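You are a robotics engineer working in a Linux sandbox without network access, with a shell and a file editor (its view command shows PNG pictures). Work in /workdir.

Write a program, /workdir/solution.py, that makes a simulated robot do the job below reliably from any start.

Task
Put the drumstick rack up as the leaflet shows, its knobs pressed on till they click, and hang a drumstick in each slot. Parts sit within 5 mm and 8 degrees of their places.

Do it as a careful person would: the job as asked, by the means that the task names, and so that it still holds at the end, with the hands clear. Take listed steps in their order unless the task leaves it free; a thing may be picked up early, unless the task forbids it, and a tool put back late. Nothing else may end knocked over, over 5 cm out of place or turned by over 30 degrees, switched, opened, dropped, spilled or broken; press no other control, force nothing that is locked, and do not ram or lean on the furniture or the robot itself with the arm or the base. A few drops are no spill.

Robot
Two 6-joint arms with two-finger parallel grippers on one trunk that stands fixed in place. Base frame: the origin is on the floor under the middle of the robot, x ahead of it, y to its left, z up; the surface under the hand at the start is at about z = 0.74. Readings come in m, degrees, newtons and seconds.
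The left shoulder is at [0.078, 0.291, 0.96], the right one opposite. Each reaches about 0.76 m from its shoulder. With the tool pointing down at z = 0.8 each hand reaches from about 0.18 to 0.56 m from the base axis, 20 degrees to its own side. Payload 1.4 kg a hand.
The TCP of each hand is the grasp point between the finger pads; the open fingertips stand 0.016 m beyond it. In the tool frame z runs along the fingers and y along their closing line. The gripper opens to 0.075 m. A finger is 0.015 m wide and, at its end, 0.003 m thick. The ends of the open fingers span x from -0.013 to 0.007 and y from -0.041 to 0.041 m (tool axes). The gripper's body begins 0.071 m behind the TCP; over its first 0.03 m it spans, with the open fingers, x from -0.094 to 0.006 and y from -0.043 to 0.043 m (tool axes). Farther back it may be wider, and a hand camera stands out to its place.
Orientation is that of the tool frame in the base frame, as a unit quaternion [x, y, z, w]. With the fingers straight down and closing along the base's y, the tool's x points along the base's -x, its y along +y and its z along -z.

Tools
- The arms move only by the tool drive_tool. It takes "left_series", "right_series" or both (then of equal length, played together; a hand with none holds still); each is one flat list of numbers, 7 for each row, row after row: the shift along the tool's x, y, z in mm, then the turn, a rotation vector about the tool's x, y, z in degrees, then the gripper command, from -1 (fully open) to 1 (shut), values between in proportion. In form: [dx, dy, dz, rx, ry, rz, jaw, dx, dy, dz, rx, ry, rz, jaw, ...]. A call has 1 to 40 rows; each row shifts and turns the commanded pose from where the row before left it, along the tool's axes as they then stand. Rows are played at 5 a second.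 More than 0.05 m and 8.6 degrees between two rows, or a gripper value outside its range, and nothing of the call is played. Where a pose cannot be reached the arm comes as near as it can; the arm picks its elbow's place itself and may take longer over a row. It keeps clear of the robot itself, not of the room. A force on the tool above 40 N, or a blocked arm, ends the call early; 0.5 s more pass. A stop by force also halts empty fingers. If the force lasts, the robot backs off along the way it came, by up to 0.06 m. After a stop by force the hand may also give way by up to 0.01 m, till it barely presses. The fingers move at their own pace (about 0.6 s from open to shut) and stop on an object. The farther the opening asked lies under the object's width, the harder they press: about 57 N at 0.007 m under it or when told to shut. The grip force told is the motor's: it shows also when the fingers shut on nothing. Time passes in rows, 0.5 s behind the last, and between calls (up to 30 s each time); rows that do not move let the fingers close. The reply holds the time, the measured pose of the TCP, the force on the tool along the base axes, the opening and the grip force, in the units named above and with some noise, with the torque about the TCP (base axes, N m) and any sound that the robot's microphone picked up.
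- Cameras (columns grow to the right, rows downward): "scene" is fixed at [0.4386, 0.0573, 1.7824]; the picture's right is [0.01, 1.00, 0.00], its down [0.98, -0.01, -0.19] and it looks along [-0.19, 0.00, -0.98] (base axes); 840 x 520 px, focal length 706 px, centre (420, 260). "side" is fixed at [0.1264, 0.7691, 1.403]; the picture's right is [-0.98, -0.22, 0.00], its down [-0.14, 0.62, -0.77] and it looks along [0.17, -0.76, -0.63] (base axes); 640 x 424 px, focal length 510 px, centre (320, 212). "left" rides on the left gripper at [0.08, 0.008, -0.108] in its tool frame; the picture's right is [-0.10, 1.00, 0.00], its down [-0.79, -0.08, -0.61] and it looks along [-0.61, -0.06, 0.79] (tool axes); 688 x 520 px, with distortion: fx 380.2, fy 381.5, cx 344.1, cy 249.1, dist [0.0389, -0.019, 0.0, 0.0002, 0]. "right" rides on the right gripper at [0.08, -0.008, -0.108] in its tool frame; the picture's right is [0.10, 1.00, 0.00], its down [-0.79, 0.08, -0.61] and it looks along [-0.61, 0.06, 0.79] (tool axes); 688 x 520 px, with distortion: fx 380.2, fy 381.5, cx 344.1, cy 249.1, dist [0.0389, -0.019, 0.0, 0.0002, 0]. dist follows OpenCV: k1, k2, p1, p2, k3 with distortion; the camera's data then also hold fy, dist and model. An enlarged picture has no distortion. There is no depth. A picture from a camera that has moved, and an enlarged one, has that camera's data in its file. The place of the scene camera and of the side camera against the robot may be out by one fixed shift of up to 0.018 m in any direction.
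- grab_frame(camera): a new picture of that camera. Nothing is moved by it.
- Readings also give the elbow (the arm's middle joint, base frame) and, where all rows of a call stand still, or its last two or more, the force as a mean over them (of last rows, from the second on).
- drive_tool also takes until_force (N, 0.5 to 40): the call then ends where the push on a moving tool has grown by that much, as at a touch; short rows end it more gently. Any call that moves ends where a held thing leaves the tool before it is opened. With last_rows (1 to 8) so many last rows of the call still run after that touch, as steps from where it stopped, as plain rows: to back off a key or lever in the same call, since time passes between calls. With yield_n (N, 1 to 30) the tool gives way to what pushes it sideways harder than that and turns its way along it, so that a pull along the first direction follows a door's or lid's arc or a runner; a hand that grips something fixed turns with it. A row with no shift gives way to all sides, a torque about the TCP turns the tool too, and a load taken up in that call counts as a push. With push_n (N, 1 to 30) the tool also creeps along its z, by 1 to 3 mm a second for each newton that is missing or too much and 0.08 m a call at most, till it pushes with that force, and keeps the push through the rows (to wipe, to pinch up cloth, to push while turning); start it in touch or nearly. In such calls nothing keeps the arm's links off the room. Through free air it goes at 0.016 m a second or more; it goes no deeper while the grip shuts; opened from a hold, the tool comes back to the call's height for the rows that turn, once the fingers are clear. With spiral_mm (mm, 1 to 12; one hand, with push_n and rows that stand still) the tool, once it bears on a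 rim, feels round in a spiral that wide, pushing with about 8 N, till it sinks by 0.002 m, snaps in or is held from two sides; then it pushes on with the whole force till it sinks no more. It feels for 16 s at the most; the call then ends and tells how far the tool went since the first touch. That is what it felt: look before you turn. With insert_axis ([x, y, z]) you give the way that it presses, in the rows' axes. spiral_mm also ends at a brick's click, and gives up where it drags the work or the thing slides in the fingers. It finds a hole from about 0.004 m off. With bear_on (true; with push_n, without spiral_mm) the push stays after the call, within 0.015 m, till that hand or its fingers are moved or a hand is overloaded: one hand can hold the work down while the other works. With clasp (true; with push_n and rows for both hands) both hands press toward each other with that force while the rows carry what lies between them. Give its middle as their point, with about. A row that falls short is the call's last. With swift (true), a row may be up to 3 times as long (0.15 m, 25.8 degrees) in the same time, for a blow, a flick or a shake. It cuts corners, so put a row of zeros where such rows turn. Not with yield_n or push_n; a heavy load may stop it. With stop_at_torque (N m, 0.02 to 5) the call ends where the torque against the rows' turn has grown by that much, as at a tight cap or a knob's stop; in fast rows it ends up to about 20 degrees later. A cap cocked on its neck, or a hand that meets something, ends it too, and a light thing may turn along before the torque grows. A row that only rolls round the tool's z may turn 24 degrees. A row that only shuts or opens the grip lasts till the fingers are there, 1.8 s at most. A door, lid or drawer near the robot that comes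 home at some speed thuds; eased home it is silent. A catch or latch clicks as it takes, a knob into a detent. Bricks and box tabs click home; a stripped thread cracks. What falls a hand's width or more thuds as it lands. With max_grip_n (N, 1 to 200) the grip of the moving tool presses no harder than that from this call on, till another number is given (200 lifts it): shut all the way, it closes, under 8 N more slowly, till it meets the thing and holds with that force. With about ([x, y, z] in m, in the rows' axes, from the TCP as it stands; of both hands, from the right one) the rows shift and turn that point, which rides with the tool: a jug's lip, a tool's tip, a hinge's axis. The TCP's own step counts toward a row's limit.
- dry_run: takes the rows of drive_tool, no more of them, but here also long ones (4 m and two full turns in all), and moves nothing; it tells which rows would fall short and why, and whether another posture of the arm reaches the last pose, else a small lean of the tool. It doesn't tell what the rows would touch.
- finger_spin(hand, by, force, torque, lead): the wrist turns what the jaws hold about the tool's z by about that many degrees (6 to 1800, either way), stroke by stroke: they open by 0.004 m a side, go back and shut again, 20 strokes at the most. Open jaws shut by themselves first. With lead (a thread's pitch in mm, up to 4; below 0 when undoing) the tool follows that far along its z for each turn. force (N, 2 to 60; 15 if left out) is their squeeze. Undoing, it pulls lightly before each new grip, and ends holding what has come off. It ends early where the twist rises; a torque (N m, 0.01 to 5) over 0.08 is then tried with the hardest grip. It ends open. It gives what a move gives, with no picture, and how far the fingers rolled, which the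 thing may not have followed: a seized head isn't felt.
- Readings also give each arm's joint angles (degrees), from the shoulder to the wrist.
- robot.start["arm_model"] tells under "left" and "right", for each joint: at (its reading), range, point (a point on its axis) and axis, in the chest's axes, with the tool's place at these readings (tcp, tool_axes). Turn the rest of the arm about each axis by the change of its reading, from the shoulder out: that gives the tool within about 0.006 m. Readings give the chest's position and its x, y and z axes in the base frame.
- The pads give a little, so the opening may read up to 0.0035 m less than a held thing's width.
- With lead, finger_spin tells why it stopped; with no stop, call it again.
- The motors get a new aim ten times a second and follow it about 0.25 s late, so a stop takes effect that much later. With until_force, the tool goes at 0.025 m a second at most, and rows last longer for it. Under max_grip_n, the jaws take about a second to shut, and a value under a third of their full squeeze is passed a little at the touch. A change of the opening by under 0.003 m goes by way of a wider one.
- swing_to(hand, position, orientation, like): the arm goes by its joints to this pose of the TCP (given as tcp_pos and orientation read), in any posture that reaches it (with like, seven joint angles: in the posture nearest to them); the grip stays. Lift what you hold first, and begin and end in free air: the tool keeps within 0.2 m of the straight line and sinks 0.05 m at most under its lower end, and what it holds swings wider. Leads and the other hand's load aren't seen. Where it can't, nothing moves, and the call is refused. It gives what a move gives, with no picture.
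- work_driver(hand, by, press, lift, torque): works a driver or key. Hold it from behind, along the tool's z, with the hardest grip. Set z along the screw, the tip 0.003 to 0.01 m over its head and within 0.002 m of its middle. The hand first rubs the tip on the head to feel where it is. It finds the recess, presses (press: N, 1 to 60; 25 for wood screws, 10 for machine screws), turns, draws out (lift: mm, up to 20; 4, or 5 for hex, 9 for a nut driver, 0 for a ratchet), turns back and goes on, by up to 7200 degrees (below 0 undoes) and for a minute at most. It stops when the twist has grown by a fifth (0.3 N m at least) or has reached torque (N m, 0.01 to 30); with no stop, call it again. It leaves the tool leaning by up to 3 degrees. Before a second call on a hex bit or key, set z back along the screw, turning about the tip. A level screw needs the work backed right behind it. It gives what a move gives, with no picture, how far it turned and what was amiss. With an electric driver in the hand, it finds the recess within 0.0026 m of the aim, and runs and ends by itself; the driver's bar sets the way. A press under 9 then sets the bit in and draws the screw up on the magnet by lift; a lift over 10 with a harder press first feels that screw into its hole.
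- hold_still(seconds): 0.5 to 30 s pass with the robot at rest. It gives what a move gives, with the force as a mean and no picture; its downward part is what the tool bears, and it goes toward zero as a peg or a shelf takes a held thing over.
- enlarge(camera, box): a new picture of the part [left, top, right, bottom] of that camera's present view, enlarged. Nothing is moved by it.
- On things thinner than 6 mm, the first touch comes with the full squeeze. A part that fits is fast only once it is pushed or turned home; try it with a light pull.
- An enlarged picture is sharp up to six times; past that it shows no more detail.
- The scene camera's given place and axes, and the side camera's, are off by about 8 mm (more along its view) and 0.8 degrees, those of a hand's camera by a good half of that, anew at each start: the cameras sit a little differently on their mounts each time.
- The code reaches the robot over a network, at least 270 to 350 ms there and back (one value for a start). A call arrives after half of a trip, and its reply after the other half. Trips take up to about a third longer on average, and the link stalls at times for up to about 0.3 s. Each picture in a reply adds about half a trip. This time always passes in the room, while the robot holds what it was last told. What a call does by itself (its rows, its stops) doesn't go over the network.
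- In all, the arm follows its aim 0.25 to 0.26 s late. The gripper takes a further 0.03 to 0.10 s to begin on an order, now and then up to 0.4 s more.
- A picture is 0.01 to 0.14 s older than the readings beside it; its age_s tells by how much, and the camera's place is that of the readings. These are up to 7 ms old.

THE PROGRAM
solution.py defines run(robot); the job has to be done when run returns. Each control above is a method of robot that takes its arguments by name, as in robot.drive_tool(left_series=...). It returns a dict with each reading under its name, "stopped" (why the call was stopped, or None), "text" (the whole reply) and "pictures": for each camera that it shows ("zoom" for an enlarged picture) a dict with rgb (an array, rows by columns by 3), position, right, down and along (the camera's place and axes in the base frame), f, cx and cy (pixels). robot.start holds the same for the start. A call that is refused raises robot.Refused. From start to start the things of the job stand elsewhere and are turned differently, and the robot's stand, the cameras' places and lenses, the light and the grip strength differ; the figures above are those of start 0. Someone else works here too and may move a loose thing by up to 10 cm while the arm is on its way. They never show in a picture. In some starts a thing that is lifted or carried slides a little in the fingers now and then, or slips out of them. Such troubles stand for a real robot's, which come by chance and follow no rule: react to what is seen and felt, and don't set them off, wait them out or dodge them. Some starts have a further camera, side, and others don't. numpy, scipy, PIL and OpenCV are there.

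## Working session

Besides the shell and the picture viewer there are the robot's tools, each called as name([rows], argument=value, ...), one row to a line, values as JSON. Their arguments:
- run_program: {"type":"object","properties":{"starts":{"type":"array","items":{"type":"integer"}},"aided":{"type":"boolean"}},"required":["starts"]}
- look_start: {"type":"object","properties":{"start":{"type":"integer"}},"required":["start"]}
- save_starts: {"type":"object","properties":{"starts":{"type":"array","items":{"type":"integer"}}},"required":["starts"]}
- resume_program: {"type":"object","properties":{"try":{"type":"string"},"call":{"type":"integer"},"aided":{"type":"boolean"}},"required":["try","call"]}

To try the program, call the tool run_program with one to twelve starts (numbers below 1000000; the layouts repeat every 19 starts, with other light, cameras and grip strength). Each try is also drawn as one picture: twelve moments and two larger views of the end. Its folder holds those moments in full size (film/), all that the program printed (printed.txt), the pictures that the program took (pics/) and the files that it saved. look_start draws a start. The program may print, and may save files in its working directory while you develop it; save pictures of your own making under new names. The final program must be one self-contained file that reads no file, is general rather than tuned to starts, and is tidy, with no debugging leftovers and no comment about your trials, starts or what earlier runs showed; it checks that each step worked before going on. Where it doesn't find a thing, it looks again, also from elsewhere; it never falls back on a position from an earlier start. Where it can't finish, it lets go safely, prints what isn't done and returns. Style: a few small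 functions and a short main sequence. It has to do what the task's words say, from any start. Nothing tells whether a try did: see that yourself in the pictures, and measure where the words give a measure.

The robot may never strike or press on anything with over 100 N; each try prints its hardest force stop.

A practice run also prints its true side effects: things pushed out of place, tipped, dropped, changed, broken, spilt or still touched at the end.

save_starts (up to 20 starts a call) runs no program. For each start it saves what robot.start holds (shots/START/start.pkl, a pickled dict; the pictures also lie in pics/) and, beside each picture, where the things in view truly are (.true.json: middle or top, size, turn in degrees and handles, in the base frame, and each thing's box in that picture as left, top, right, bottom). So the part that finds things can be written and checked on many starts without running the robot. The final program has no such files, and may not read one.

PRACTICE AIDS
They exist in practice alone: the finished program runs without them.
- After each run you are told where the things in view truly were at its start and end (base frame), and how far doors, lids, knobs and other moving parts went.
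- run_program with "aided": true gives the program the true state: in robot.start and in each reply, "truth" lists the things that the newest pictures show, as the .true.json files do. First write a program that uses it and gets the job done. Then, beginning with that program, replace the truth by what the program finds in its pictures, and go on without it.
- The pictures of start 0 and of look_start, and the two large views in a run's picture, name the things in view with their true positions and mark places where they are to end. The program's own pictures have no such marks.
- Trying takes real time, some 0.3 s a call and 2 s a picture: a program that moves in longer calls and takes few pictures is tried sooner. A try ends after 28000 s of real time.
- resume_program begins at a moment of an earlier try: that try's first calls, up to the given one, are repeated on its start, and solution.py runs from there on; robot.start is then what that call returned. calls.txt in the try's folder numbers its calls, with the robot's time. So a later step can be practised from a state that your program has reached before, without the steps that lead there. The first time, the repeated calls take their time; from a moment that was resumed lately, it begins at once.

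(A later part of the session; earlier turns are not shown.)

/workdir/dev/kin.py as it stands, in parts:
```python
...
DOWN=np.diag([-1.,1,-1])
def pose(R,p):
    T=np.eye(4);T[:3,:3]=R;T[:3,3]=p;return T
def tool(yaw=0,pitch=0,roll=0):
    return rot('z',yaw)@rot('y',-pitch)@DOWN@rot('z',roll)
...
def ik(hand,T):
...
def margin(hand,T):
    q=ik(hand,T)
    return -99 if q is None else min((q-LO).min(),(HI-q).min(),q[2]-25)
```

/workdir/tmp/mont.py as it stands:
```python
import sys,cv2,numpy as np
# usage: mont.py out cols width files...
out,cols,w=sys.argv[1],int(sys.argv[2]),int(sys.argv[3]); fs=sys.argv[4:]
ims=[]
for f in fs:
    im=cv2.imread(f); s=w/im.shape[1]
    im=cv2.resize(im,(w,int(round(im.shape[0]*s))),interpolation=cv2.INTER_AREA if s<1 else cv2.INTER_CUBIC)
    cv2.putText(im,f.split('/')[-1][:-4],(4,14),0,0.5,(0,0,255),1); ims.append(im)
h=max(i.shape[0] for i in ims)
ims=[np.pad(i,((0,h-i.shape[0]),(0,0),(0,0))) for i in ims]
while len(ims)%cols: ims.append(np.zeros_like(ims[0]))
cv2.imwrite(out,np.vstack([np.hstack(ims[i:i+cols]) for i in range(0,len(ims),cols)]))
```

run_program(starts=[0], aided=true)

```text
start 0: the program ran to its end; ended at 54 s after 49 calls; force stops 0; side effects: none; picture: runs/004_start0/film.png
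truly, at the start (base frame, m): rack post middle [0.42, -0.211, 0.77], turned -90.0 degrees; rack post middle [0.42, -0.276, 0.77], turned -90.0 degrees; slotted bar middle [0.275, 0.02, 0.766], turned -90.0 degrees; chicken drumstick middle [0.273, 0.349, 0.775], turned 3.0 degrees; chicken drumstick middle [0.324, 0.311, 0.775], turned 176.0 degrees; chicken drumstick middle [0.372, 0.349, 0.775], turned 2.0 degrees; chicken drumstick middle [0.415, 0.311, 0.775], turned -175.0 degrees; chicken drumstick middle [0.468, 0.349, 0.775], turned -2.0 degrees; post knob middle [0.333, -0.11, 0.764], turned 165.0 degrees; post knob middle [0.254, -0.278, 0.764], turned -41.0 degrees; long yellow board middle [0.37, 0.04, 0.755], turned -90.0 degrees; drip pan middle [0.42, 0.02, 0.771], turned -90.0 degrees; steel chicken tray middle [0.37, 0.33, 0.761], turned -90.0 degrees; drumstick rack leaflet middle [0.624, 0.029, 0.873], turned -91.0 degrees
truly, at the end (base frame, m): rack post middle [0.42, -0.211, 0.77], turned -90.0 degrees; rack post middle [0.42, -0.276, 0.77], turned -90.0 degrees; slotted bar middle [0.275, 0.02, 0.766], turned -90.0 degrees; chicken drumstick middle [0.273, 0.349, 0.775], turned 3.0 degrees; chicken drumstick middle [0.324, 0.311, 0.775], turned 176.0 degrees; chicken drumstick middle [0.372, 0.349, 0.775], turned 2.0 degrees; chicken drumstick middle [0.415, 0.311, 0.775], turned -175.0 degrees; chicken drumstick middle [0.468, 0.349, 0.775], turned -2.0 degrees; post knob middle [0.333, -0.11, 0.764], turned 165.0 degrees; post knob middle [0.254, -0.278, 0.764], turned -41.0 degrees; drip pan middle [0.42, 0.02, 0.771], turned -90.0 degrees; long yellow board middle [0.37, 0.04, 0.755], turned -90.0 degrees; drumstick rack leaflet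 middle [0.624, 0.029, 0.873], turned -91.0 degrees; steel chicken tray middle [0.37, 0.33, 0.761], turned -90.0 degrees
340.7 -201.7  900.1] err [ 0.7 -1.7  0.1] [-0.46  0.23  0.34] [5.4, 1.0, 0.2] None
1 [0, 0, 0, 0, 0, 0, -1] t 39.0 real 0.8 pos [ 340.3 -201.5  900. ] err [ 0.3 -1.5  0. ] [-0.46  0.23  0.34] [3.1, -0.2, 0.2] None
4 [-10.0, 0, 0, 0, 0, 0, -1] t 40.6 real 1.5 pos [ 381.1 -199.8  900.2] err [1.1 0.2 0.2] [-0.23 -0.46 -0.34] [-6.1, -1.8, -1.2] None
1 [0, 0, 0, 0, 0, 0, -1] t 41.6 real 1.2 pos [ 381.5 -199.7  900.3] err [1.5 0.3 0.3] [-0.23 -0.46 -0.34] [-3.2, -1.1, -0.3] None
4 [0, 10.0, 0, 0, 0, 0, -1] t 43.2 real 1.6 pos [ 380.7 -160.7  900.5] err [ 0.7 -0.7  0.5] [-0.11 -0.46  0.34] [-3.2, -1.9, -1.2] None
1 [0, 0, 0, 0, 0, 0, -1] t 44.2 real 0.9 pos [ 380.8 -160.7  900.6] err [ 0.8 -0.7  0.6] [-0.11 -0.46  0.34] [-3.1, -2.1, 0.0] None
4 [0, -10.0, 0, 0, 0, 0, -1] t 45.8 real 1.3 pos [ 379.3 -201.9  899.9] err [-0.7 -1.9 -0.1] [-0.46  0.23 -0.34] [3.2, 1.7, 0.7] None
1 [0, 0, 0, 0, 0, 0, -1] t 46.8 real 1.3 pos [ 379.3 -201.9  899.8] err [-0.7 -1.9 -0.2] [-0.46  0.34 -0.34] [3.1, 1.1, 0.0] None
4 [0, 0, 10.0, 0, 0, 0, -1] t 48.4 real 1.4 pos [ 379.9 -200.9  861. ] err [-0.1 -0.9  1. ] [-0.34 -0.11 -0.23] [-2.7, -0.5, 1.8] None
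1 [0, 0, 0, 0, 0, 0, -1] t 49.4 real 0.8 pos [ 379.7 -201.1  860.8] err [-0.3 -1.1  0.8] [-0.34 -0.11 -0.23] [-1.5, 0.1, 0.8] None
4 [0, 0, -10.0, 0, 0, 0, -1] t 51.0 real 1.4 pos [ 380.5 -200.4  898.2] err [ 0.5 -0.4 -1.8] [-0.34  0.   -0.11] [-0.9, -0.9, -1.9] None
1 [0, 0, 0, 0, 0, 0, -1] t 52.0 real 1.0 pos [ 380.7 -200.4  898.2] err [ 0.7 -0.4 -1.8] [-0.34 -0.11 -0.11] [0.5, 0.7, -1.3] None
right hand would fall short: row 1 (row 1: joint 4 at its end (1 is at the shoulder); short by 0.189 m and 0.0 degrees; no clear posture reaches the last pose from here)
time_s: 53.6
left_tcp_pos: [0.2502, 0.5212, 1.0202]
left_orientation: [-0.001, 1.0, 0.003, 0.001]
left_wrist_force: [0.1, 0.2, -0.5]
left_mean force: [-0.2, -0.18, -0.43]
left_moment: [0.05, 0.0, 0.01]
left_opening: 0.075
left_grip_force: 0.0
left_joint angles: [-43.3, 11.4, 0.0, 82.8, 85.5, 90.2, -43.2]
left_elbow: [0.1131, 0.3501, 1.219]
right_tcp_pos: [0.3808, -0.2003, 0.8983]
right_orientation: [0.001, 1.0, -0.003, 0.001]
right_wrist_force: [0.4, -0.1, -2.7]
right_mean force: [0.85, 0.26, -2.05]
right_moment: [-0.03, -0.01, 0.02]
right_opening: 0.075
right_grip_force: 0.0
right_joint angles: [15.4, 25.4, 0.0, 92.1, 62.5, 90.3, 15.5]
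right_elbow: [0.1878, -0.265, 1.199]
chest position: [-0.0001, -0.0, 0.9601]
chest axes: [[1.0, 0.0, 0.0], [0.0, 1.0, 0.0], [0.0, 0.0, 1.0]]
```

```bash
cd /workdir; D=$(ls -d runs/* | tail -1); cat $D/printed.txt; ls $D $D/pics | head -30
```

```text
/workdir/runs/004_start0
time_s: 4.0
left_tcp_pos: [0.25, 0.5211, 1.0202]
left_orientation: [-0.001, 1.0, 0.004, 0.001]
left_wrist_force: [-3.6, -1.5, -2.8]
left_mean force: [-2.86, -2.21, -2.16]
left_moment: [0.04, -0.05, 0.02]
left_opening: 0.075
left_grip_force: 0.0
left_joint angles: [-43.3, 11.3, 0.0, 83.0, 85.4, 90.2, -43.2]
left_elbow: [0.1121, 0.349, 1.2189]
right_tcp_pos: [0.3803, -0.2008, 0.9009]
right_orientation: [0.003, 1.0, -0.003, 0.002]
right_wrist_force: [-1.3, -0.7, 0.3]
right_mean force: [-0.2, -0.06, 1.31]
right_moment: [-0.06, 0.05, -0.02]
right_opening: 0.075
right_grip_force: 0.0
right_joint angles: [15.4, 24.9, 0.0, 92.1, 62.8, 90.4, 15.6]
right_elbow: [0.1869, -0.265, 1.199]
right joints allow a turn about the tool's z of: [100.0, -140.0]
chest position: [-0.0001, -0.0, 0.9601]
chest axes: [[1.0, 0.0, 0.0], [0.0, 1.0, 0.0], [0.0, 0.0, 1.0]] []
1 [0, 0, 0, 0, 0, 0, -1] t 4.0 real 0.8 pos [ 380.3 -200.8  900.9] err [ 0.3 -0.8  0.9] [-0.34 -0.23 -0.34] [-1.3, -0.7, 0.3] None
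1 [0, 0, 0, 0, 0, 0, -1] t 5.0 real 0.8 pos [ 380.2 -200.8  900.8] err [ 0.2 -0.8  0.8] [-0.34 -0.23 -0.34] [-1.0, 0.0, 1.3] None
3 [0, 0, 0, 0, 0, 0, -1] t 6.4 real 1.2 pos [ 380.2 -200.8  900.7] err [ 0.2 -0.8  0.7] [-0.34 -0.23 -0.34] [0.2, 0.0, 0.4] None
1 [1.0, 0, 0, 0, 0, 0, -1] t 7.4 real 0.9 pos [ 379.2 -200.9  900.4] err [ 0.2 -0.9  0.4] [-0.46 -0.11 -0.34] [1.3, 0.6, 0.7] None
1 [1.0, 0, 0, 0, 0, 0, -1] t 8.4 real 0.9 pos [ 378.1 -201.2  900. ] err [ 0.1 -1.2  0. ] [-0.34  0.11 -0.23] [3.5, -0.2, 0.6] None
1 [1.0, 0, 0, 0, 0, 0, -1] t 9.4 real 0.9 pos [ 376.9 -201.5  899.2] err [-0.1 -1.5 -0.8] [-0.34  0.23 -0.23] [3.2, 0.9, 1.0] None
1 [1.0, 0, 0, 0, 0, 0, -1] t 10.4 real 1.0 pos [ 376.5 -201.7  899.6] err [ 0.5 -1.7 -0.4] [-0.34  0.23 -0.23] [4.5, 0.1, 0.2] None
1 [1.0, 0, 0, 0, 0, 0, -1] t 11.4 real 1.0 pos [ 375.  -201.7  899.7] err [ 0.  -1.7 -0.3] [-0.34  0.11 -0.23] [4.6, 1.2, 0.2] None
1 [-1.0, 0, 0, 0, 0, 0, -1] t 12.4 real 0.8 pos [ 374.8 -202.1  899.4] err [-1.2 -2.1 -0.6] [-0.34  0.23 -0.23] [0.8, -0.4, -0.9] None
1 [-1.0, 0, 0, 0, 0, 0, -1] t 13.4 real 0.8 pos [ 376.3 -201.4  900.5] err [-0.7 -1.4  0.5] [-0.34 -0.11 -0.23] [-2.4, -1.2, 0.4] None
1 [-1.0, 0, 0, 0, 0, 0, -1] t 14.4 real 0.9 pos [ 377.5 -201.4  900.7] err [-0.5 -1.4  0.7] [-0.23 -0.23 -0.23] [-3.1, -0.4, -0.5] None
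1 [-1.0, 0, 0, 0, 0, 0, -1] t 15.4 real 1.0 pos [ 378.2 -201.4  900.2] err [-0.8 -1.4  0.2] [-0.23 -0.23 -0.34] [-3.8, -0.6, -0.6] None
1 [-1.0, 0, 0, 0, 0, 0, -1] t 16.4 real 0.8 pos [ 380.  -201.1  900.6] err [ 0.  -1.1  0.6] [-0.23 -0.34 -0.34] [-3.9, -0.3, -0.8] None
1 [0, 1.0, 0, 0, 0, 0, -1] t 17.4 real 1.1 pos [ 381.  -199.9  900.5] err [ 1.  -0.9  0.5] [-0.34 -0.34 -0.23] [-2.3, -1.5, -0.4] None
1 [0, 1.0, 0, 0, 0, 0, -1] t 18.4 real 0.8 pos [ 381.3 -199.   900.6] err [ 1.3 -1.   0.6] [-0.23 -0.34 -0.11] [-3.6, -2.5, 0.3] None
1 [0, 1.0, 0, 0, 0, 0, -1] t 19.4 real 0.7 pos [ 380.8 -197.9  900.3] err [ 0.8 -0.9  0.3] [-0.34 -0.34  0.11] [-3.9, -1.1, -1.0] None
1 [0, 1.0, 0, 0, 0, 0, -1] t 20.4 real 0.8 pos [ 380.7 -197.1  900.3] err [ 0.7 -1.1  0.3] [-0.34 -0.46  0.23] [-2.8, -0.8, -0.3] None
1 [0, 1.0, 0, 0, 0, 0, -1] t 21.4 real 0.9 pos [ 380.8 -196.4  899.9] err [ 0.8 -1.4 -0.1] [-0.34 -0.34  0.34] [-1.6, -0.2, 0.3] None
1 [0, -1.0, 0, 0, 0, 0, -1] t 22.4 real 0.9 pos [ 380.7 -196.5  900. ] err [ 0.7 -0.5  0. ] [-0.34 -0.34  0.34] [-0.8, -0.1, 0.5] None
1 [0, -1.0, 0, 0, 0, 0, -1] t 23.4 real 1.2 pos [ 381.  -197.2  899.9] err [ 1.  -0.2 -0.1] [-0.34 -0.34  0.23] [0.7, -0.1, 0.9] None
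1 [0, -1.0, 0, 0, 0, 0, -1] t 24.4 real 0.9 pos [ 381.2 -197.8  899.8] err [ 1.2  0.2 -0.2] [-0.34 -0.34  0.11] [2.2, 1.4, 0.7] None
1 [0, -1.0, 0, 0, 0, 0, -1] t 25.4 real 0.9 pos [ 380.9 -199.   899.4] err [ 0.9  0.  -0.6] [-0.23 -0.23 -0.11] [1.9, 1.0, -0.1] None
1 [0, -1.0, 0, 0, 0, 0, -1] t 26.4 real 0.8 pos [ 381.  -200.6  899.7] err [ 1.  -0.6 -0.3] [-0.23 -0.23 -0.23] [-1.1, -0.1, -1.1] None
1 [0, 0, 1.0, 0, 0, 0, -1] t 27.4 real 0.9 pos [ 380.5 -200.8  899.1] err [ 0.5 -0.8  0.1] [-0.23 -0.11 -0.23] [4.4, 1.1, 0.6] None
1 [0, 0, 1.0, 0, 0, 0, -1] t 28.4 real 0.8 pos [ 380.3 -200.6  898.9] err [ 0.3 -0.6  0.9] [-0.34  0.   -0.23] [1.3, 0.2, 0.3] None
1 [0, 0, 1.0, 0, 0, 0, -1] t 29.4 real 1.0 pos [ 380.1 -200.8  897.8] err [ 0.1 -0.8  0.8] [-0.34  0.   -0.23] [0.1, 0.2, 0.6] None
1 [0, 0, 1.0, 0, 0, 0, -1] t 30.4 real 0.9 pos [ 379.6 -201.   897.2] err [-0.4 -1.   1.2] [-0.46  0.   -0.23] [1.6, 1.0, 0.8] None
1 [0, 0, 1.0, 0, 0, 0, -1] t 31.4 real 1.0 pos [ 379.7 -200.7  896.2] err [-0.3 -0.7  1.2] [-0.46  0.   -0.23] [-0.4, 0.8, 1.0] None
1 [0, 0, -1.0, 0, 0, 0, -1] t 32.4 real 0.8 pos [ 379.9 -201.6  896.4] err [-0.1 -1.6  0.4] [-0.46  0.   -0.23] [-2.4, 0.2, -0.4] None
1 [0, 0, -1.0, 0, 0, 0, -1] t 33.4 real 0.9 pos [ 379.7 -201.4  896.7] err [-0.3 -1.4 -0.3] [-0.46  0.   -0.23] [0.8, 0.8, -0.4] None
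1 [0, 0, -1.0, 0, 0, 0, -1] t 34.4 real 1.0 pos [ 379.8 -201.   897. ] err [-0.2 -1.  -1. ] [-0.34  0.   -0.23] [0.4, 0.0, -1.3] None
1 [0, 0, -1.0, 0, 0, 0, -1] t 35.4 real 1.3 pos [ 380.2 -200.9  897.6] err [ 0.2 -0.9 -1.4] [-0.34 -0.11 -0.11] [-1.3, 0.5, -1.8] None
1 [0, 0, -1.0, 0, 0, 0, -1] t 36.4 real 1.0 pos [ 381.1 -200.6  898.6] err [ 1.1 -0.6 -1.4] [-0.23 -0.23 -0.11] [-1.4, 0.4, -0.4] None
4 [10.0, 0, 0, 0, 0, 0, -1] t 38.0 real 1.5 pos [ 340.7 -201.7  900.1] err [ 0.7 -1.7  0.1] [-0.46  0.23  0.34] [5.4, 1.0, 0.2] None
1 [0, 0, 0, 0, 0, 0, -1] t 39.0 real 0.8 pos [ 340.3 -201.5  900. ] err [ 0.3 -1.5  0. ] [-0.46  0.23  0.34] [3.1, -0.2, 0.2] None
4 [-10.0, 0, 0, 0, 0, 0, -1] t 40.6 real 1.5 pos [ 381.1 -199.8  900.2] err [1.1 0.2 0.2] [-0.23 -0.46 -0.34] [-6.1, -1.8, -1.2] None
1 [0, 0, 0, 0, 0, 0, -1] t 41.6 real 1.2 pos [ 381.5 -199.7  900.3] err [1.5 0.3 0.3] [-0.23 -0.46 -0.34] [-3.2, -1.1, -0.3] None
4 [0, 10.0, 0, 0, 0, 0, -1] t 43.2 real 1.6 pos [ 380.7 -160.7  900.5] err [ 0.7 -0.7  0.5] [-0.11 -0.46  0.34] [-3.2, -1.9, -1.2] None
1 [0, 0, 0, 0, 0, 0, -1] t 44.2 real 0.9 pos [ 380.8 -160.7  900.6] err [ 0.8 -0.7  0.6] [-0.11 -0.46  0.34] [-3.1, -2.1, 0.0] None
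4 [0, -10.0, 0, 0, 0, 0, -1] t 45.8 real 1.3 pos [ 379.3 -201.9  899.9] err [-0.7 -1.9 -0.1] [-0.46  0.23 -0.34] [3.2, 1.7, 0.7] None
1 [0, 0, 0, 0, 0, 0, -1] t 46.8 real 1.3 pos [ 379.3 -201.9  899.8] err [-0.7 -1.9 -0.2] [-0.46  0.34 -0.34] [3.1, 1.1, 0.0] None
4 [0, 0, 10.0, 0, 0, 0, -1] t 48.4 real 1.4 pos [ 379.9 -200.9  861. ] err [-0.1 -0.9  1. ] [-0.34 -0.11 -0.23] [-2.7, -0.5, 1.8] None
1 [0, 0, 0, 0, 0, 0, -1] t 49.4 real 0.8 pos [ 379.7 -201.1  860.8] err [-0.3 -1.1  0.8] [-0.34 -0.11 -0.23] [-1.5, 0.1, 0.8] None
4 [0, 0, -10.0, 0, 0, 0, -1] t 51.0 real 1.4 pos [ 380.5 -200.4  898.2] err [ 0.5 -0.4 -1.8] [-0.34  0.   -0.11] [-0.9, -0.9, -1.9] None
1 [0, 0, 0, 0, 0, 0, -1] t 52.0 real 1.0 pos [ 380.7 -200.4  898.2] err [ 0.7 -0.4 -1.8] [-0.34 -0.11 -0.11] [0.5, 0.7, -1.3] None
right hand would fall short: row 1 (row 1: joint 4 at its end (1 is at the shoulder); short by 0.189 m and 0.0 degrees; no clear posture reaches the last pose from here)
time_s: 53.6
left_tcp_pos: [0.2502, 0.5212, 1.0202]
left_orientation: [-0.001, 1.0, 0.003, 0.001]
left_wrist_force: [0.1, 0.2, -0.5]
left_mean force: [-0.2, -0.18, -0.43]
left_moment: [0.05, 0.0, 0.01]
left_opening: 0.075
left_grip_force: 0.0
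left_joint angles: [-43.3, 11.4, 0.0, 82.8, 85.5, 90.2, -43.2]
left_elbow: [0.1131, 0.3501, 1.219]
right_tcp_pos: [0.3808, -0.2003, 0.8983]
right_orientation: [0.001, 1.0, -0.003, 0.001]
right_wrist_force: [0.4, -0.1, -2.7]
right_mean force: [0.85, 0.26, -2.05]
right_moment: [-0.03, -0.01, 0.02]
right_opening: 0.075
right_grip_force: 0.0
right_joint angles: [15.4, 25.4, 0.0, 92.1, 62.5, 90.3, 15.5]
right_elbow: [0.1878, -0.265, 1.199]
chest position: [-0.0001, -0.0, 0.9601]
chest axes: [[1.0, 0.0, 0.0], [0.0, 1.0, 0.0], [0.0, 0.0, 1.0]]
runs/004_start0:
calls.txt
film
film.png
pics
printed.txt
solution.py

runs/004_start0/pics:
000_left.json
000_left.png
000_right.json
000_right.png
000_scene.json
000_scene.png
000_side.json
000_side.png
```

```bash
cd /workdir; df -h . | tail -1; cat > dev/rec.py <<'E'

import pickle as _pickle, time as _time, traceback as _tb, cv2 as _cv2
_LOG=open('log.txt','w',buffering=1); _REC=open('rec.pkl','wb'); _N=[0,0.0]
np.set_printoptions(precision=2,suppress=True,linewidth=170)
def log(*a): print('[%d %.0fs]'%tuple(_N),*a,file=_LOG)
def note(kind,**k): _pickle.dump((kind,_N[0],k,None),_REC); _REC.flush()
def _pack(r):
    r=dict(r); r['pictures']={c:{**p,'rgb':_cv2.imencode('.jpg',p['rgb'][...,::-1],[_cv2.IMWRITE_JPEG_QUALITY,98,_cv2.IMWRITE_JPEG_SAMPLING_FACTOR,_cv2.IMWRITE_JPEG_SAMPLING_FACTOR_444])[1]} for c,p in r.get('pictures',{}).items()}
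    return r
class _Rec:
    def __init__(s,robot):
        s._r=robot; s.start=robot.start; s.Refused=robot.Refused; s.spent={}
        _pickle.dump(('start',0,{},_pack(robot.start)),_REC)
    def __getattr__(s,name):
        def call(**k):
            t=_time.time(); _N[0]+=1
            r=getattr(s._r,name)(**k)
            a=s.spent.setdefault(name,[0,0]); a[0]+=1; a[1]=round(a[1]+_time.time()-t,1)
            _N[1]=r.get('time_s',_N[1])
            _pickle.dump((name,_N[0],k,_pack(r)),_REC); _REC.flush()
            extra={a:b for a,b in r.items() if not a.startswith(('left_','right_','chest','left joints','right joints')) and a not in('text','time_s','pictures','truth') and b}
            if extra: log('   reply',name,extra)
            return r
        return call
_run=run
def run(robot):
    r=_Rec(robot); t=_time.time()
    try: _run(r)
    except Exception: log(_tb.format_exc()); raise
    finally: log('real %.0f s'%(_time.time()-t),r.spent,'cpu %.0f'%_time.process_time())
E
cat > tmp/exp.py <<'E'
def run(robot):
    def sw(h,p,R):
        T=pose(R,p)
        if margin(h,T)<1: log('skip',h,p,ik(h,T)); return False
        try: robot.swing_to(hand=h,position=list(p),orientation=[float(v) for v in Rot.from_matrix(R).as_quat()])
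        except robot.Refused as e: log(e); return False
        robot.hold_still(seconds=0.5)
        return True
    y0=[t for t in robot.start['truth'] if t['name']=='drip pan'][0]['centre'][1]
    sw('left',[0.25,0.52,1.02],DOWN);sw('right',[0.25,-0.52,1.02],DOWN)
    robot.grab_frame(camera='scene')
    for h,s in (('right',-1),('left',1)):
        for p,a in [([.3,.17,1.0],(0,0,0)),([.3,.17,.95],(-30,0,0)),([.3,.1,.88],(0,0,0)),([.36,.22,.9],(-90,0,0)),([.36,.22,.97],(-90,15,0)),([.42,.22,.9],(-120,0,0)),([.3,.15,.9],(-50,25,0)),([.3,.15,.83],(-50,35,0)),([.3,.15,.9],(-50,25,-40)),([.3,.15,.9],(-50,25,40)),([.33,.17,.88],(-30,-15,0)),([.3,.17,.95],(-30,0,0))]:
            if sw(h,[p[0],y0+s*p[1],p[2]],tool(s*a[0],a[1],s*a[2])): robot.grab_frame(camera=h)
        for j in (0,0.68,1,-1):
            robot.drive_tool(**{h+'_series':[0,0,0,0,0,0,j]*2}); robot.grab_frame(camera=h)
        if h=='left':
            sw(h,[.4,y0+.1,.92],tool(-20,20))
            robot.enlarge(camera=h,box=[0,0,688,520])
            robot.enlarge(camera=h,box=[100,0,444,260])
        sw(h,[0.25,0.52*s,1.02],DOWN)
E
cat dev/kin.py tmp/exp.py dev/rec.py > solution.py
```

```text
/dev/vda        252G  1.5G   80G   2% /
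```

run_program(starts=[10,5], aided=true)

```text
start 10: the program ran to its end; ended at 115 s after 101 calls; force stops 0; side effects: none; picture: runs/005_start10/film.png
truly, at the start (base frame, m): rack post middle [0.42, -0.21, 0.77], turned -90.0 degrees; rack post middle [0.42, -0.275, 0.77], turned -90.0 degrees; slotted bar middle [0.275, 0.02, 0.766], turned -90.0 degrees; chicken drumstick middle [0.273, 0.349, 0.775], turned 3.0 degrees; chicken drumstick middle [0.324, 0.311, 0.775], turned 176.0 degrees; chicken drumstick middle [0.372, 0.349, 0.775], turned 2.0 degrees; chicken drumstick middle [0.414, 0.311, 0.775], turned -175.0 degrees; chicken drumstick middle [0.468, 0.349, 0.775], turned -2.0 degrees; post knob middle [0.33, -0.052, 0.764], turned -84.0 degrees; post knob middle [0.427, -0.372, 0.764], turned 68.0 degrees; steel chicken tray middle [0.37, 0.33, 0.761], turned -90.0 degrees; drip pan middle [0.42, 0.02, 0.771], turned -90.0 degrees; long yellow board middle [0.37, 0.04, 0.755], turned -90.0 degrees; drumstick rack leaflet middle [0.62, 0.04, 0.873], turned -90.0 degrees
truly, at the end (base frame, m): rack post middle [0.42, -0.21, 0.77], turned -90.0 degrees; rack post middle [0.42, -0.275, 0.77], turned -90.0 degrees; slotted bar middle [0.275, 0.02, 0.766], turned -90.0 degrees; chicken drumstick middle [0.273, 0.349, 0.775], turned 3.0 degrees; chicken drumstick middle [0.324, 0.311, 0.775], turned 176.0 degrees; chicken drumstick middle [0.372, 0.349, 0.775], turned 2.0 degrees; chicken drumstick middle [0.414, 0.311, 0.775], turned -175.0 degrees; chicken drumstick middle [0.468, 0.349, 0.775], turned -2.0 degrees; post knob middle [0.33, -0.052, 0.764], turned -84.0 degrees; post knob middle [0.427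, -0.372, 0.764], turned 68.0 degrees; steel chicken tray middle [0.37, 0.33, 0.761], turned -90.0 degrees

start 5: the program ran to its end; ended at 111 s after 101 calls; force stops 0; side effects: none; picture: runs/005_start5/film.png
truly, at the start (base frame, m): rack post middle [0.42, -0.21, 0.77], turned -90.0 degrees; rack post middle [0.42, -0.275, 0.77], turned -90.0 degrees; slotted bar middle [0.275, 0.02, 0.766], turned -90.0 degrees; chicken drumstick middle [0.273, 0.349, 0.775], turned 3.0 degrees; chicken drumstick middle [0.324, 0.311, 0.775], turned 176.0 degrees; chicken drumstick middle [0.372, 0.349, 0.775], turned 2.0 degrees; chicken drumstick middle [0.414, 0.311, 0.775], turned -175.0 degrees; chicken drumstick middle [0.468, 0.349, 0.775], turned -2.0 degrees; post knob middle [0.26, -0.176, 0.764], turned 31.0 degrees; post knob middle [0.276, -0.314, 0.764], turned 166.0 degrees; long yellow board middle [0.37, 0.04, 0.755], turned -90.0 degrees; drip pan middle [0.42, 0.02, 0.771], turned -90.0 degrees; steel chicken tray middle [0.37, 0.33, 0.761], turned -90.0 degrees; drumstick rack leaflet middle [0.625, 0.012, 0.873], turned -90.0 degrees
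truly, at the end (base frame, m): rack post middle [0.42, -0.21, 0.77], turned -90.0 degrees; rack post middle [0.42, -0.275, 0.77], turned -90.0 degrees; slotted bar middle [0.275, 0.02, 0.766], turned -90.0 degrees; chicken drumstick middle [0.273, 0.349, 0.775], turned 3.0 degrees; chicken drumstick middle [0.324, 0.311, 0.775], turned 176.0 degrees; chicken drumstick middle [0.372, 0.349, 0.775], turned 2.0 degrees; chicken drumstick middle [0.414, 0.311, 0.775], turned -175.0 degrees; chicken drumstick middle [0.468, 0.349, 0.775], turned -2.0 degrees; post knob middle [0.26, -0.176, 0.764], turned 31.0 degrees; post knob middle [0.276, -0.314, 0.764], turned 166.0 degrees; steel chicken tray middle [0.37, 0.33, 0.761], turned -90.0 degrees
```

```bash
cd /workdir; cat runs/005*/log.txt; python3 tmp/mont.py tmp/a.png 5 400 runs/005_start10/pics/0{0[1-9],[1-9][0-9]}_{right,left}.png; ls runs/005_start10/pics/*zoom.png; du -sh runs/005_start10
```

```text
[101 115s] real 114 s {'swing_to': [29, 35.5], 'hold_still': [29, 27.3], 'grab_frame': [33, 39.2], 'drive_tool': [8, 9.4], 'enlarge': [2, 2.4]} cpu 1
[101 111s] real 112 s {'swing_to': [29, 36.2], 'hold_still': [29, 27.1], 'grab_frame': [33, 36.9], 'drive_tool': [8, 9.4], 'enlarge': [2, 2.4]} cpu 1
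runs/005_start10/pics/117_zoom.png
runs/005_start10/pics/118_zoom.png
32M	runs/005_start10[ WARN:0@0.025] global loadsave.cpp:275 findDecoder imread_('runs/005_start10/pics/00[1-9]_left.png'): can't open/read file: check file path/integrity
Traceback (most recent call last):
  File "/workdir/tmp/mont.py", line 6, in <module>
    im=cv2.imread(f); s=w/im.shape[1]
                          ^^^^^^^^
AttributeError: 'NoneType' object has no attribute 'shape'
```

View /workdir/tmp/a.png

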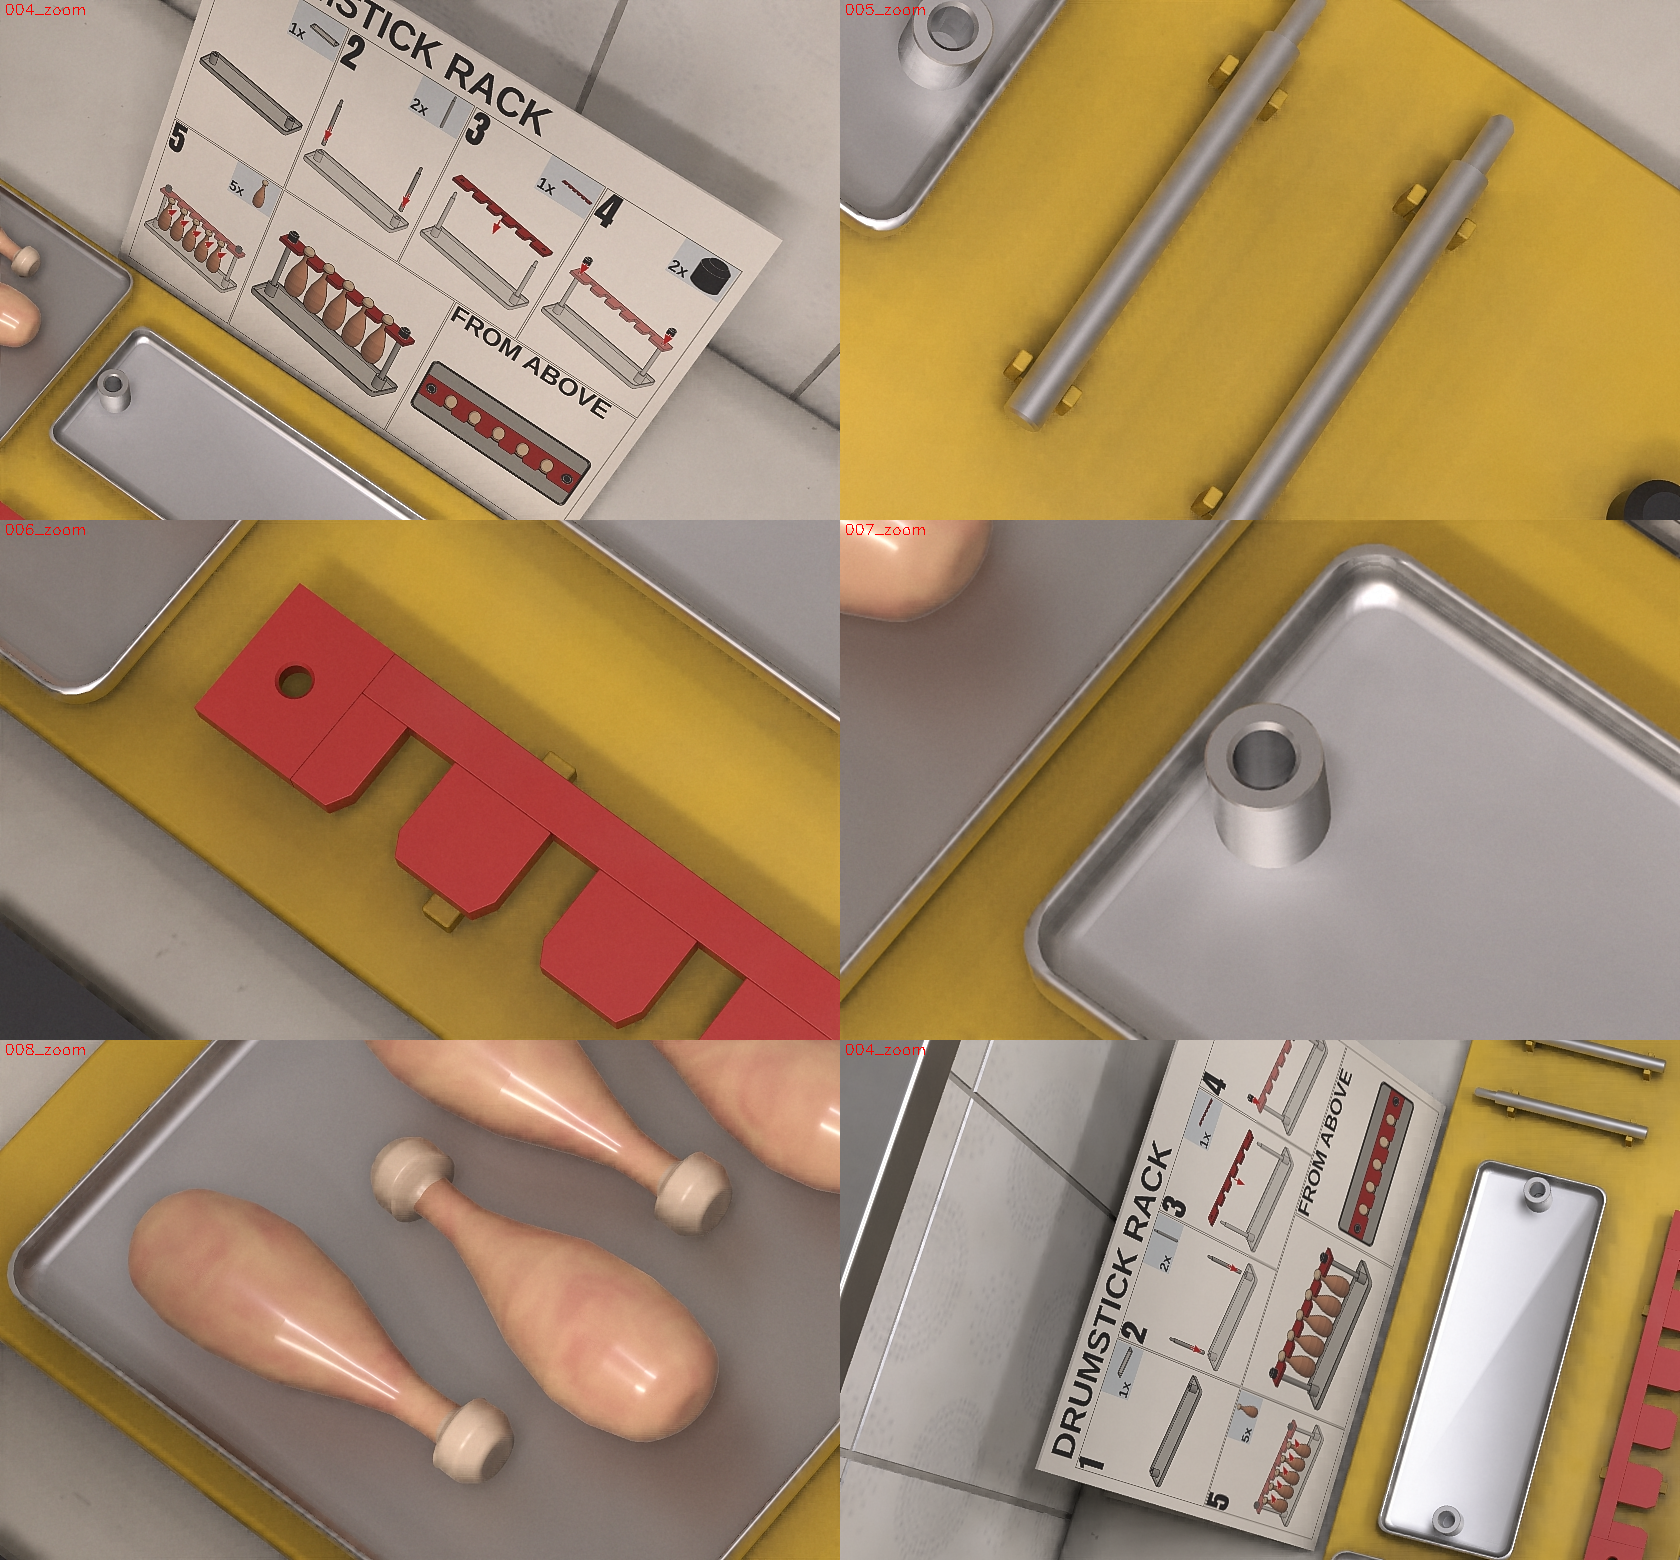

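```bash
cd /workdir; rm tmp/a.png; python3 tmp/mont.py tmp/a.png 5 380 $(ls runs/005_start10/pics/*_right.png | tail -n +2) $(ls runs/005_start10/pics/*_left.png | sed -n '5p;8p') runs/005_start10/pics/*zoom.png; cat runs/005_start10/pics/*zoom.json
```

```text
{"position": [0.297, 0.166, 0.9942], "right": [0.4292, 0.9026, 0.0333], "down": [0.4755, -0.2571, 0.8413], "along": [0.7679, -0.3453, -0.5394], "f": 383.8, "cx": 344.2, "cy": 247.3, "age_s": 0.04}{"position": [0.2971, 0.166, 0.9942], "right": [0.4292, 0.9026, 0.0333], "down": [0.4754, -0.2571, 0.8413], "along": [0.7679, -0.3453, -0.5394], "f": 766.9, "cx": 486.7, "cy": 494.0, "age_s": 0.045}
```

View /workdir/tmp/a.png

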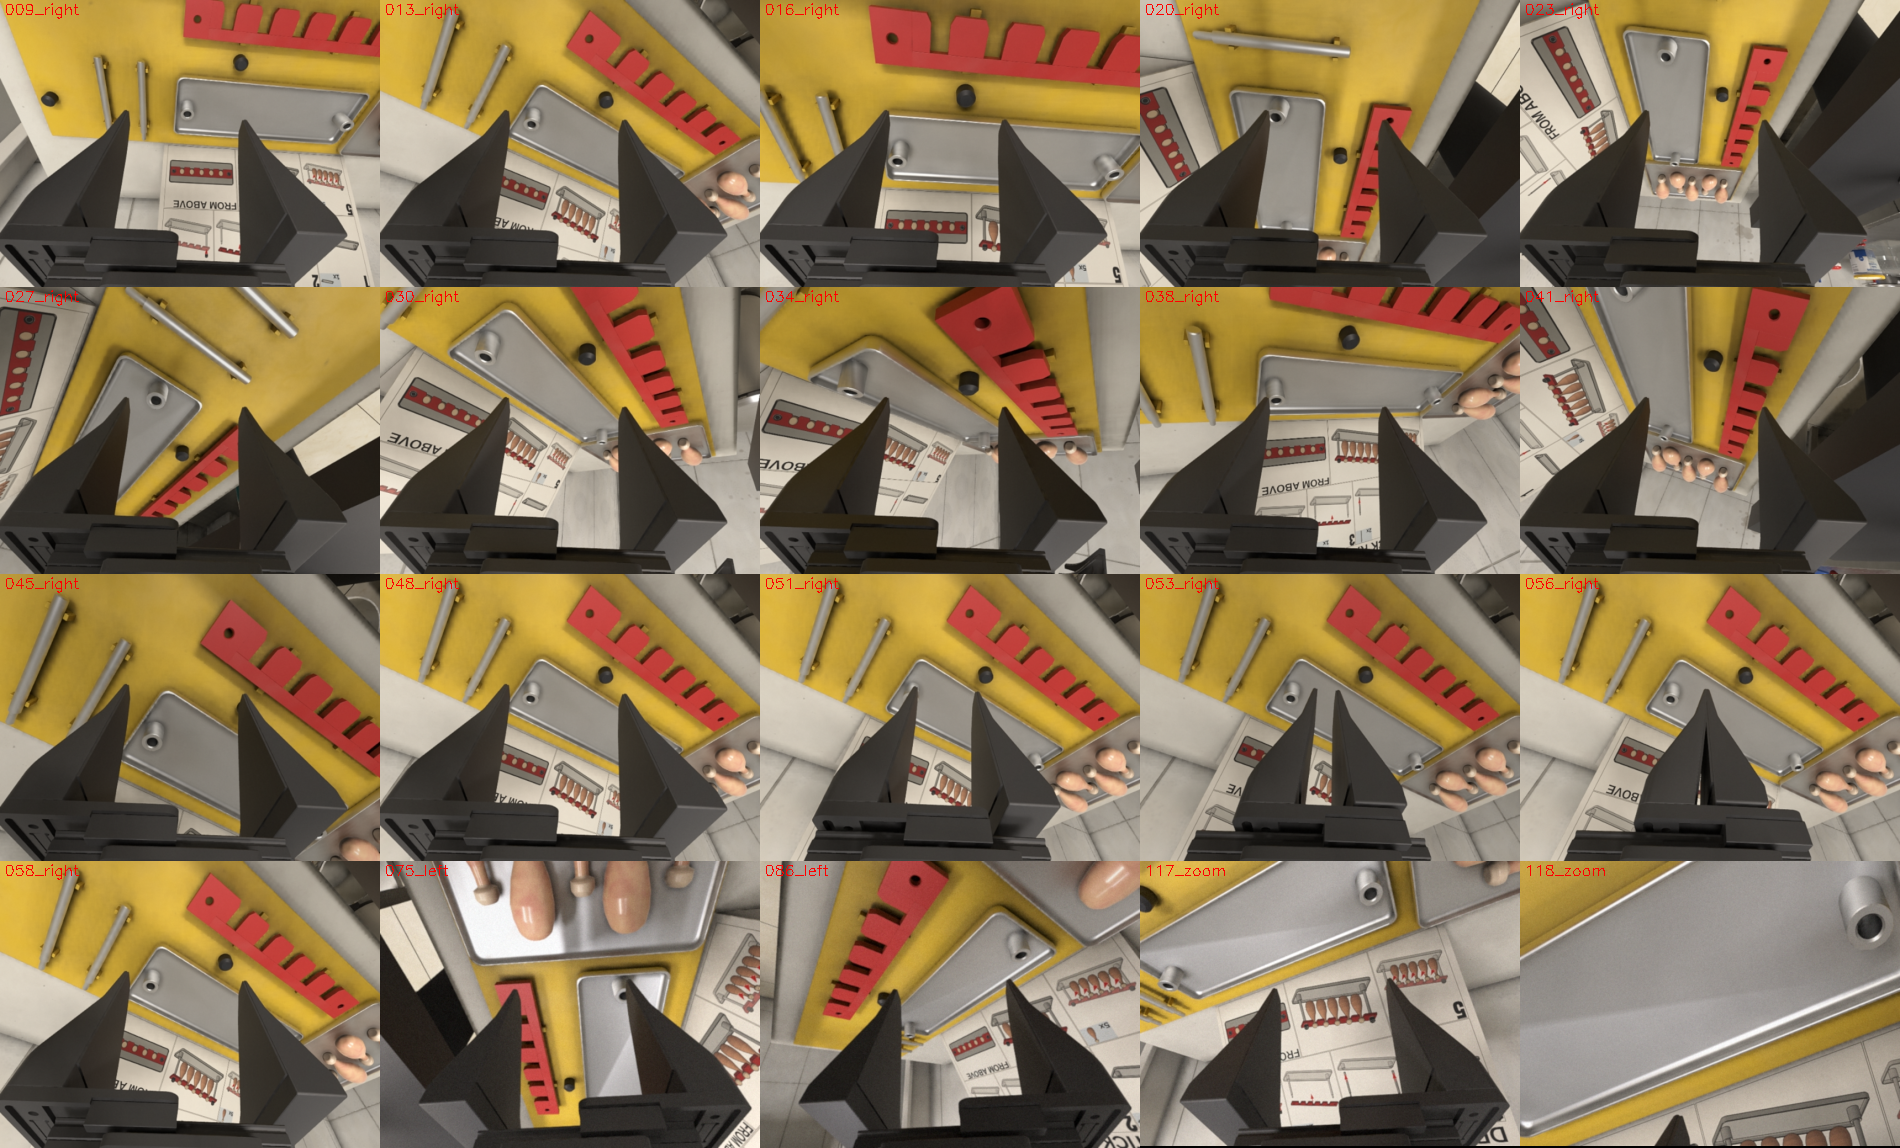

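```bash
cd /workdir; cat > tmp/exp.py <<'E'
def proj(p,X):
    d=np.array(X)-p['position']; z=d@p['along']
    return np.array([p['cx']+p['f']*(d@p['right'])/z,p['cy']+p['f']*(d@p['down'])/z])
def run(robot):
    def sw(h,p,R):
        T=pose(R,p)
        if margin(h,T)<1: log('skip',h,p,ik(h,T)); return False
        try: robot.swing_to(hand=h,position=list(p),orientation=[float(v) for v in Rot.from_matrix(R).as_quat()])
        except robot.Refused as e: log(e); return False
        robot.hold_still(seconds=0.5)
        return True
    def zoom(cam,X,k,p=None):
        p=p or robot.start['pictures'][cam]; c=proj(p,X); H,W=p['rgb'].shape[:2]; w,h=W//k,H//k
        l,t=int(np.clip(c[0]-w/2,0,W-w)),int(np.clip(c[1]-h/2,0,H-h))
        robot.enlarge(camera=cam,box=[l,t,int(l+w),int(t+h)]); log(cam,X,k)
    th=robot.start['truth']
    y0=[t for t in th if t['name']=='drip pan'][0]['centre'][1]
    sw('left',[0.12,0.6,1.02],tool(60));sw('right',[0.25,-0.52,1.02],DOWN)
    robot.grab_frame(camera='scene');robot.grab_frame(camera='side')
    for t in th:
        c=np.array(t['centre'])
        if t['name'] in('slotted bar','drip pan'):
            for d in (-.12,0,.12): zoom('scene',c+[0,d,0],6); zoom('side',c+[0,d,0],5)
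        elif t['name'] in ('rack post','post knob','chicken drumstick'): zoom('scene',c,5); zoom('side',c,5)
    zoom('scene',[.37,y0+.31,.76],2.5)
    zoom('scene',[.57,y0-.12,.8],6);zoom('scene',[.57,y0+.02,.8],6)
    sp=robot.start['pictures']['side']['position']
    h,s=('left',1) if sp[1]>0 else ('right',-1)
    P=np.array([.32,.3*s,1.0]); a=np.degrees(np.arctan2(*(P-sp)[1::-1]))
    for yaw in (a+90*s,a):
        for j in (-1,1):
            sw(h,P,tool(yaw)); robot.drive_tool(**{h+'_series':[0,0,0,0,0,0,j]*2})
            robot.grab_frame(camera='side'); zoom('side',P+[0,0,.06],2); zoom('side',P+[0,0,.02],4)
    if sw('left',[.42,y0+.02,.9],tool(0,15)):
        p=robot.grab_frame(camera='left')['pictures']['left']
        zoom('left',[.57,y0-.12,.8],3,p);zoom('left',[.57,y0+.02,.8],3,p)
    sw('left',[0.25,0.4,1.02],DOWN)
E
cat dev/kin.py tmp/exp.py dev/rec.py > solution.py
cat > dev/load.py <<'E'
import pickle,cv2,numpy as np,glob
def load(d):
    d=sorted(glob.glob(f'/workdir/runs/{d}*'))[-1]; f=open(d+'/rec.pkl','rb'); out=[]
    while True:
        try: out.append(pickle.load(f))
        except Exception: return out
def pic(r,name=None):
    p=dict(r['pictures'][name] if name else list(r['pictures'].values())[0])
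    if p['rgb'].ndim<3: p['rgb']=cv2.imdecode(p['rgb'],1)[...,::-1].copy()
    return p
def mont(ims,cols,out='/workdir/tmp/a.png',w=None):
    if w: ims=[cv2.resize(i,(w,round(i.shape[0]*w/i.shape[1])),interpolation=cv2.INTER_AREA if w<i.shape[1] else cv2.INTER_CUBIC) for i in ims]
    H=max(i.shape[0] for i in ims);W=max(i.shape[1] for i in ims)
    ims=[np.pad(i,((0,H-i.shape[0]),(0,W-i.shape[1]),(0,0))) for i in ims]
    while len(ims)%cols: ims.append(np.zeros_like(ims[0]))
    cv2.imwrite(out,np.vstack([np.hstack(ims[i:i+cols]) for i in range(0,len(ims),cols)])[...,::-1])
E
```

```text
(no output)
```

run_program(starts=[3,5], aided=true)

```text
start 3: the program ran to its end; ended at 55 s after 68 calls; force stops 0; side effects: none; picture: runs/006_start3/film.png
truly, at the start (base frame, m): rack post middle [0.42, -0.21, 0.77], turned -90.0 degrees; rack post middle [0.42, -0.275, 0.77], turned -90.0 degrees; slotted bar middle [0.275, 0.02, 0.766], turned -90.0 degrees; chicken drumstick middle [0.273, 0.349, 0.775], turned 3.0 degrees; chicken drumstick middle [0.324, 0.311, 0.775], turned 176.0 degrees; chicken drumstick middle [0.372, 0.349, 0.775], turned 2.0 degrees; chicken drumstick middle [0.414, 0.311, 0.775], turned -175.0 degrees; chicken drumstick middle [0.468, 0.349, 0.775], turned -2.0 degrees; post knob middle [0.293, -0.242, 0.764], turned -153.0 degrees; post knob middle [0.479, -0.341, 0.764], turned 128.0 degrees; steel chicken tray middle [0.37, 0.33, 0.761], turned -90.0 degrees; long yellow board middle [0.37, 0.04, 0.755], turned -90.0 degrees; drip pan middle [0.42, 0.02, 0.771], turned -90.0 degrees; drumstick rack leaflet middle [0.62, 0.04, 0.873], turned -90.0 degrees
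truly, at the end (base frame, m): rack post middle [0.42, -0.21, 0.77], turned -90.0 degrees; rack post middle [0.42, -0.275, 0.77], turned -90.0 degrees; slotted bar middle [0.275, 0.02, 0.766], turned -90.0 degrees; chicken drumstick middle [0.273, 0.349, 0.775], turned 3.0 degrees; chicken drumstick middle [0.324, 0.311, 0.775], turned 176.0 degrees; chicken drumstick middle [0.372, 0.349, 0.775], turned 2.0 degrees; chicken drumstick middle [0.414, 0.311, 0.775], turned -175.0 degrees; chicken drumstick middle [0.468, 0.349, 0.775], turned -2.0 degrees; post knob middle [0.293, -0.242, 0.764], turned -153.0 degrees; post knob middle [0.479, -0.341, 0.764], turned 128.0 degrees; steel chicken tray middle [0.37, 0.33, 0.761], turned -90.0 degrees; drip pan middle [0.42, 0.02, 0.771], turned -90.0 degrees; long yellow board middle [0.37, 0.04, 0.755], turned -90.0 degrees

start 5: the program ran to its end; ended at 51 s after 68 calls; force stops 0; side effects: none; picture: runs/006_start5/film.png
truly, at the start (base frame, m): rack post middle [0.42, -0.21, 0.77], turned -90.0 degrees; rack post middle [0.42, -0.275, 0.77], turned -90.0 degrees; slotted bar middle [0.275, 0.02, 0.766], turned -90.0 degrees; chicken drumstick middle [0.273, 0.349, 0.775], turned 3.0 degrees; chicken drumstick middle [0.324, 0.311, 0.775], turned 176.0 degrees; chicken drumstick middle [0.372, 0.349, 0.775], turned 2.0 degrees; chicken drumstick middle [0.414, 0.311, 0.775], turned -175.0 degrees; chicken drumstick middle [0.468, 0.349, 0.775], turned -2.0 degrees; post knob middle [0.26, -0.176, 0.764], turned 31.0 degrees; post knob middle [0.276, -0.314, 0.764], turned 166.0 degrees; long yellow board middle [0.37, 0.04, 0.755], turned -90.0 degrees; drip pan middle [0.42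, 0.02, 0.771], turned -90.0 degrees; steel chicken tray middle [0.37, 0.33, 0.761], turned -90.0 degrees; drumstick rack leaflet middle [0.625, 0.012, 0.873], turned -90.0 degrees
truly, at the end (base frame, m): rack post middle [0.42, -0.21, 0.77], turned -90.0 degrees; rack post middle [0.42, -0.275, 0.77], turned -90.0 degrees; slotted bar middle [0.275, 0.02, 0.766], turned -90.0 degrees; chicken drumstick middle [0.273, 0.349, 0.775], turned 3.0 degrees; chicken drumstick middle [0.324, 0.311, 0.775], turned 176.0 degrees; chicken drumstick middle [0.372, 0.349, 0.775], turned 2.0 degrees; chicken drumstick middle [0.414, 0.311, 0.775], turned -175.0 degrees; chicken drumstick middle [0.468, 0.349, 0.775], turned -2.0 degrees; post knob middle [0.26, -0.176, 0.764], turned 31.0 degrees; post knob middle [0.276, -0.314, 0.764], turned 166.0 degrees; steel chicken tray middle [0.37, 0.33, 0.761], turned -90.0 degrees
```

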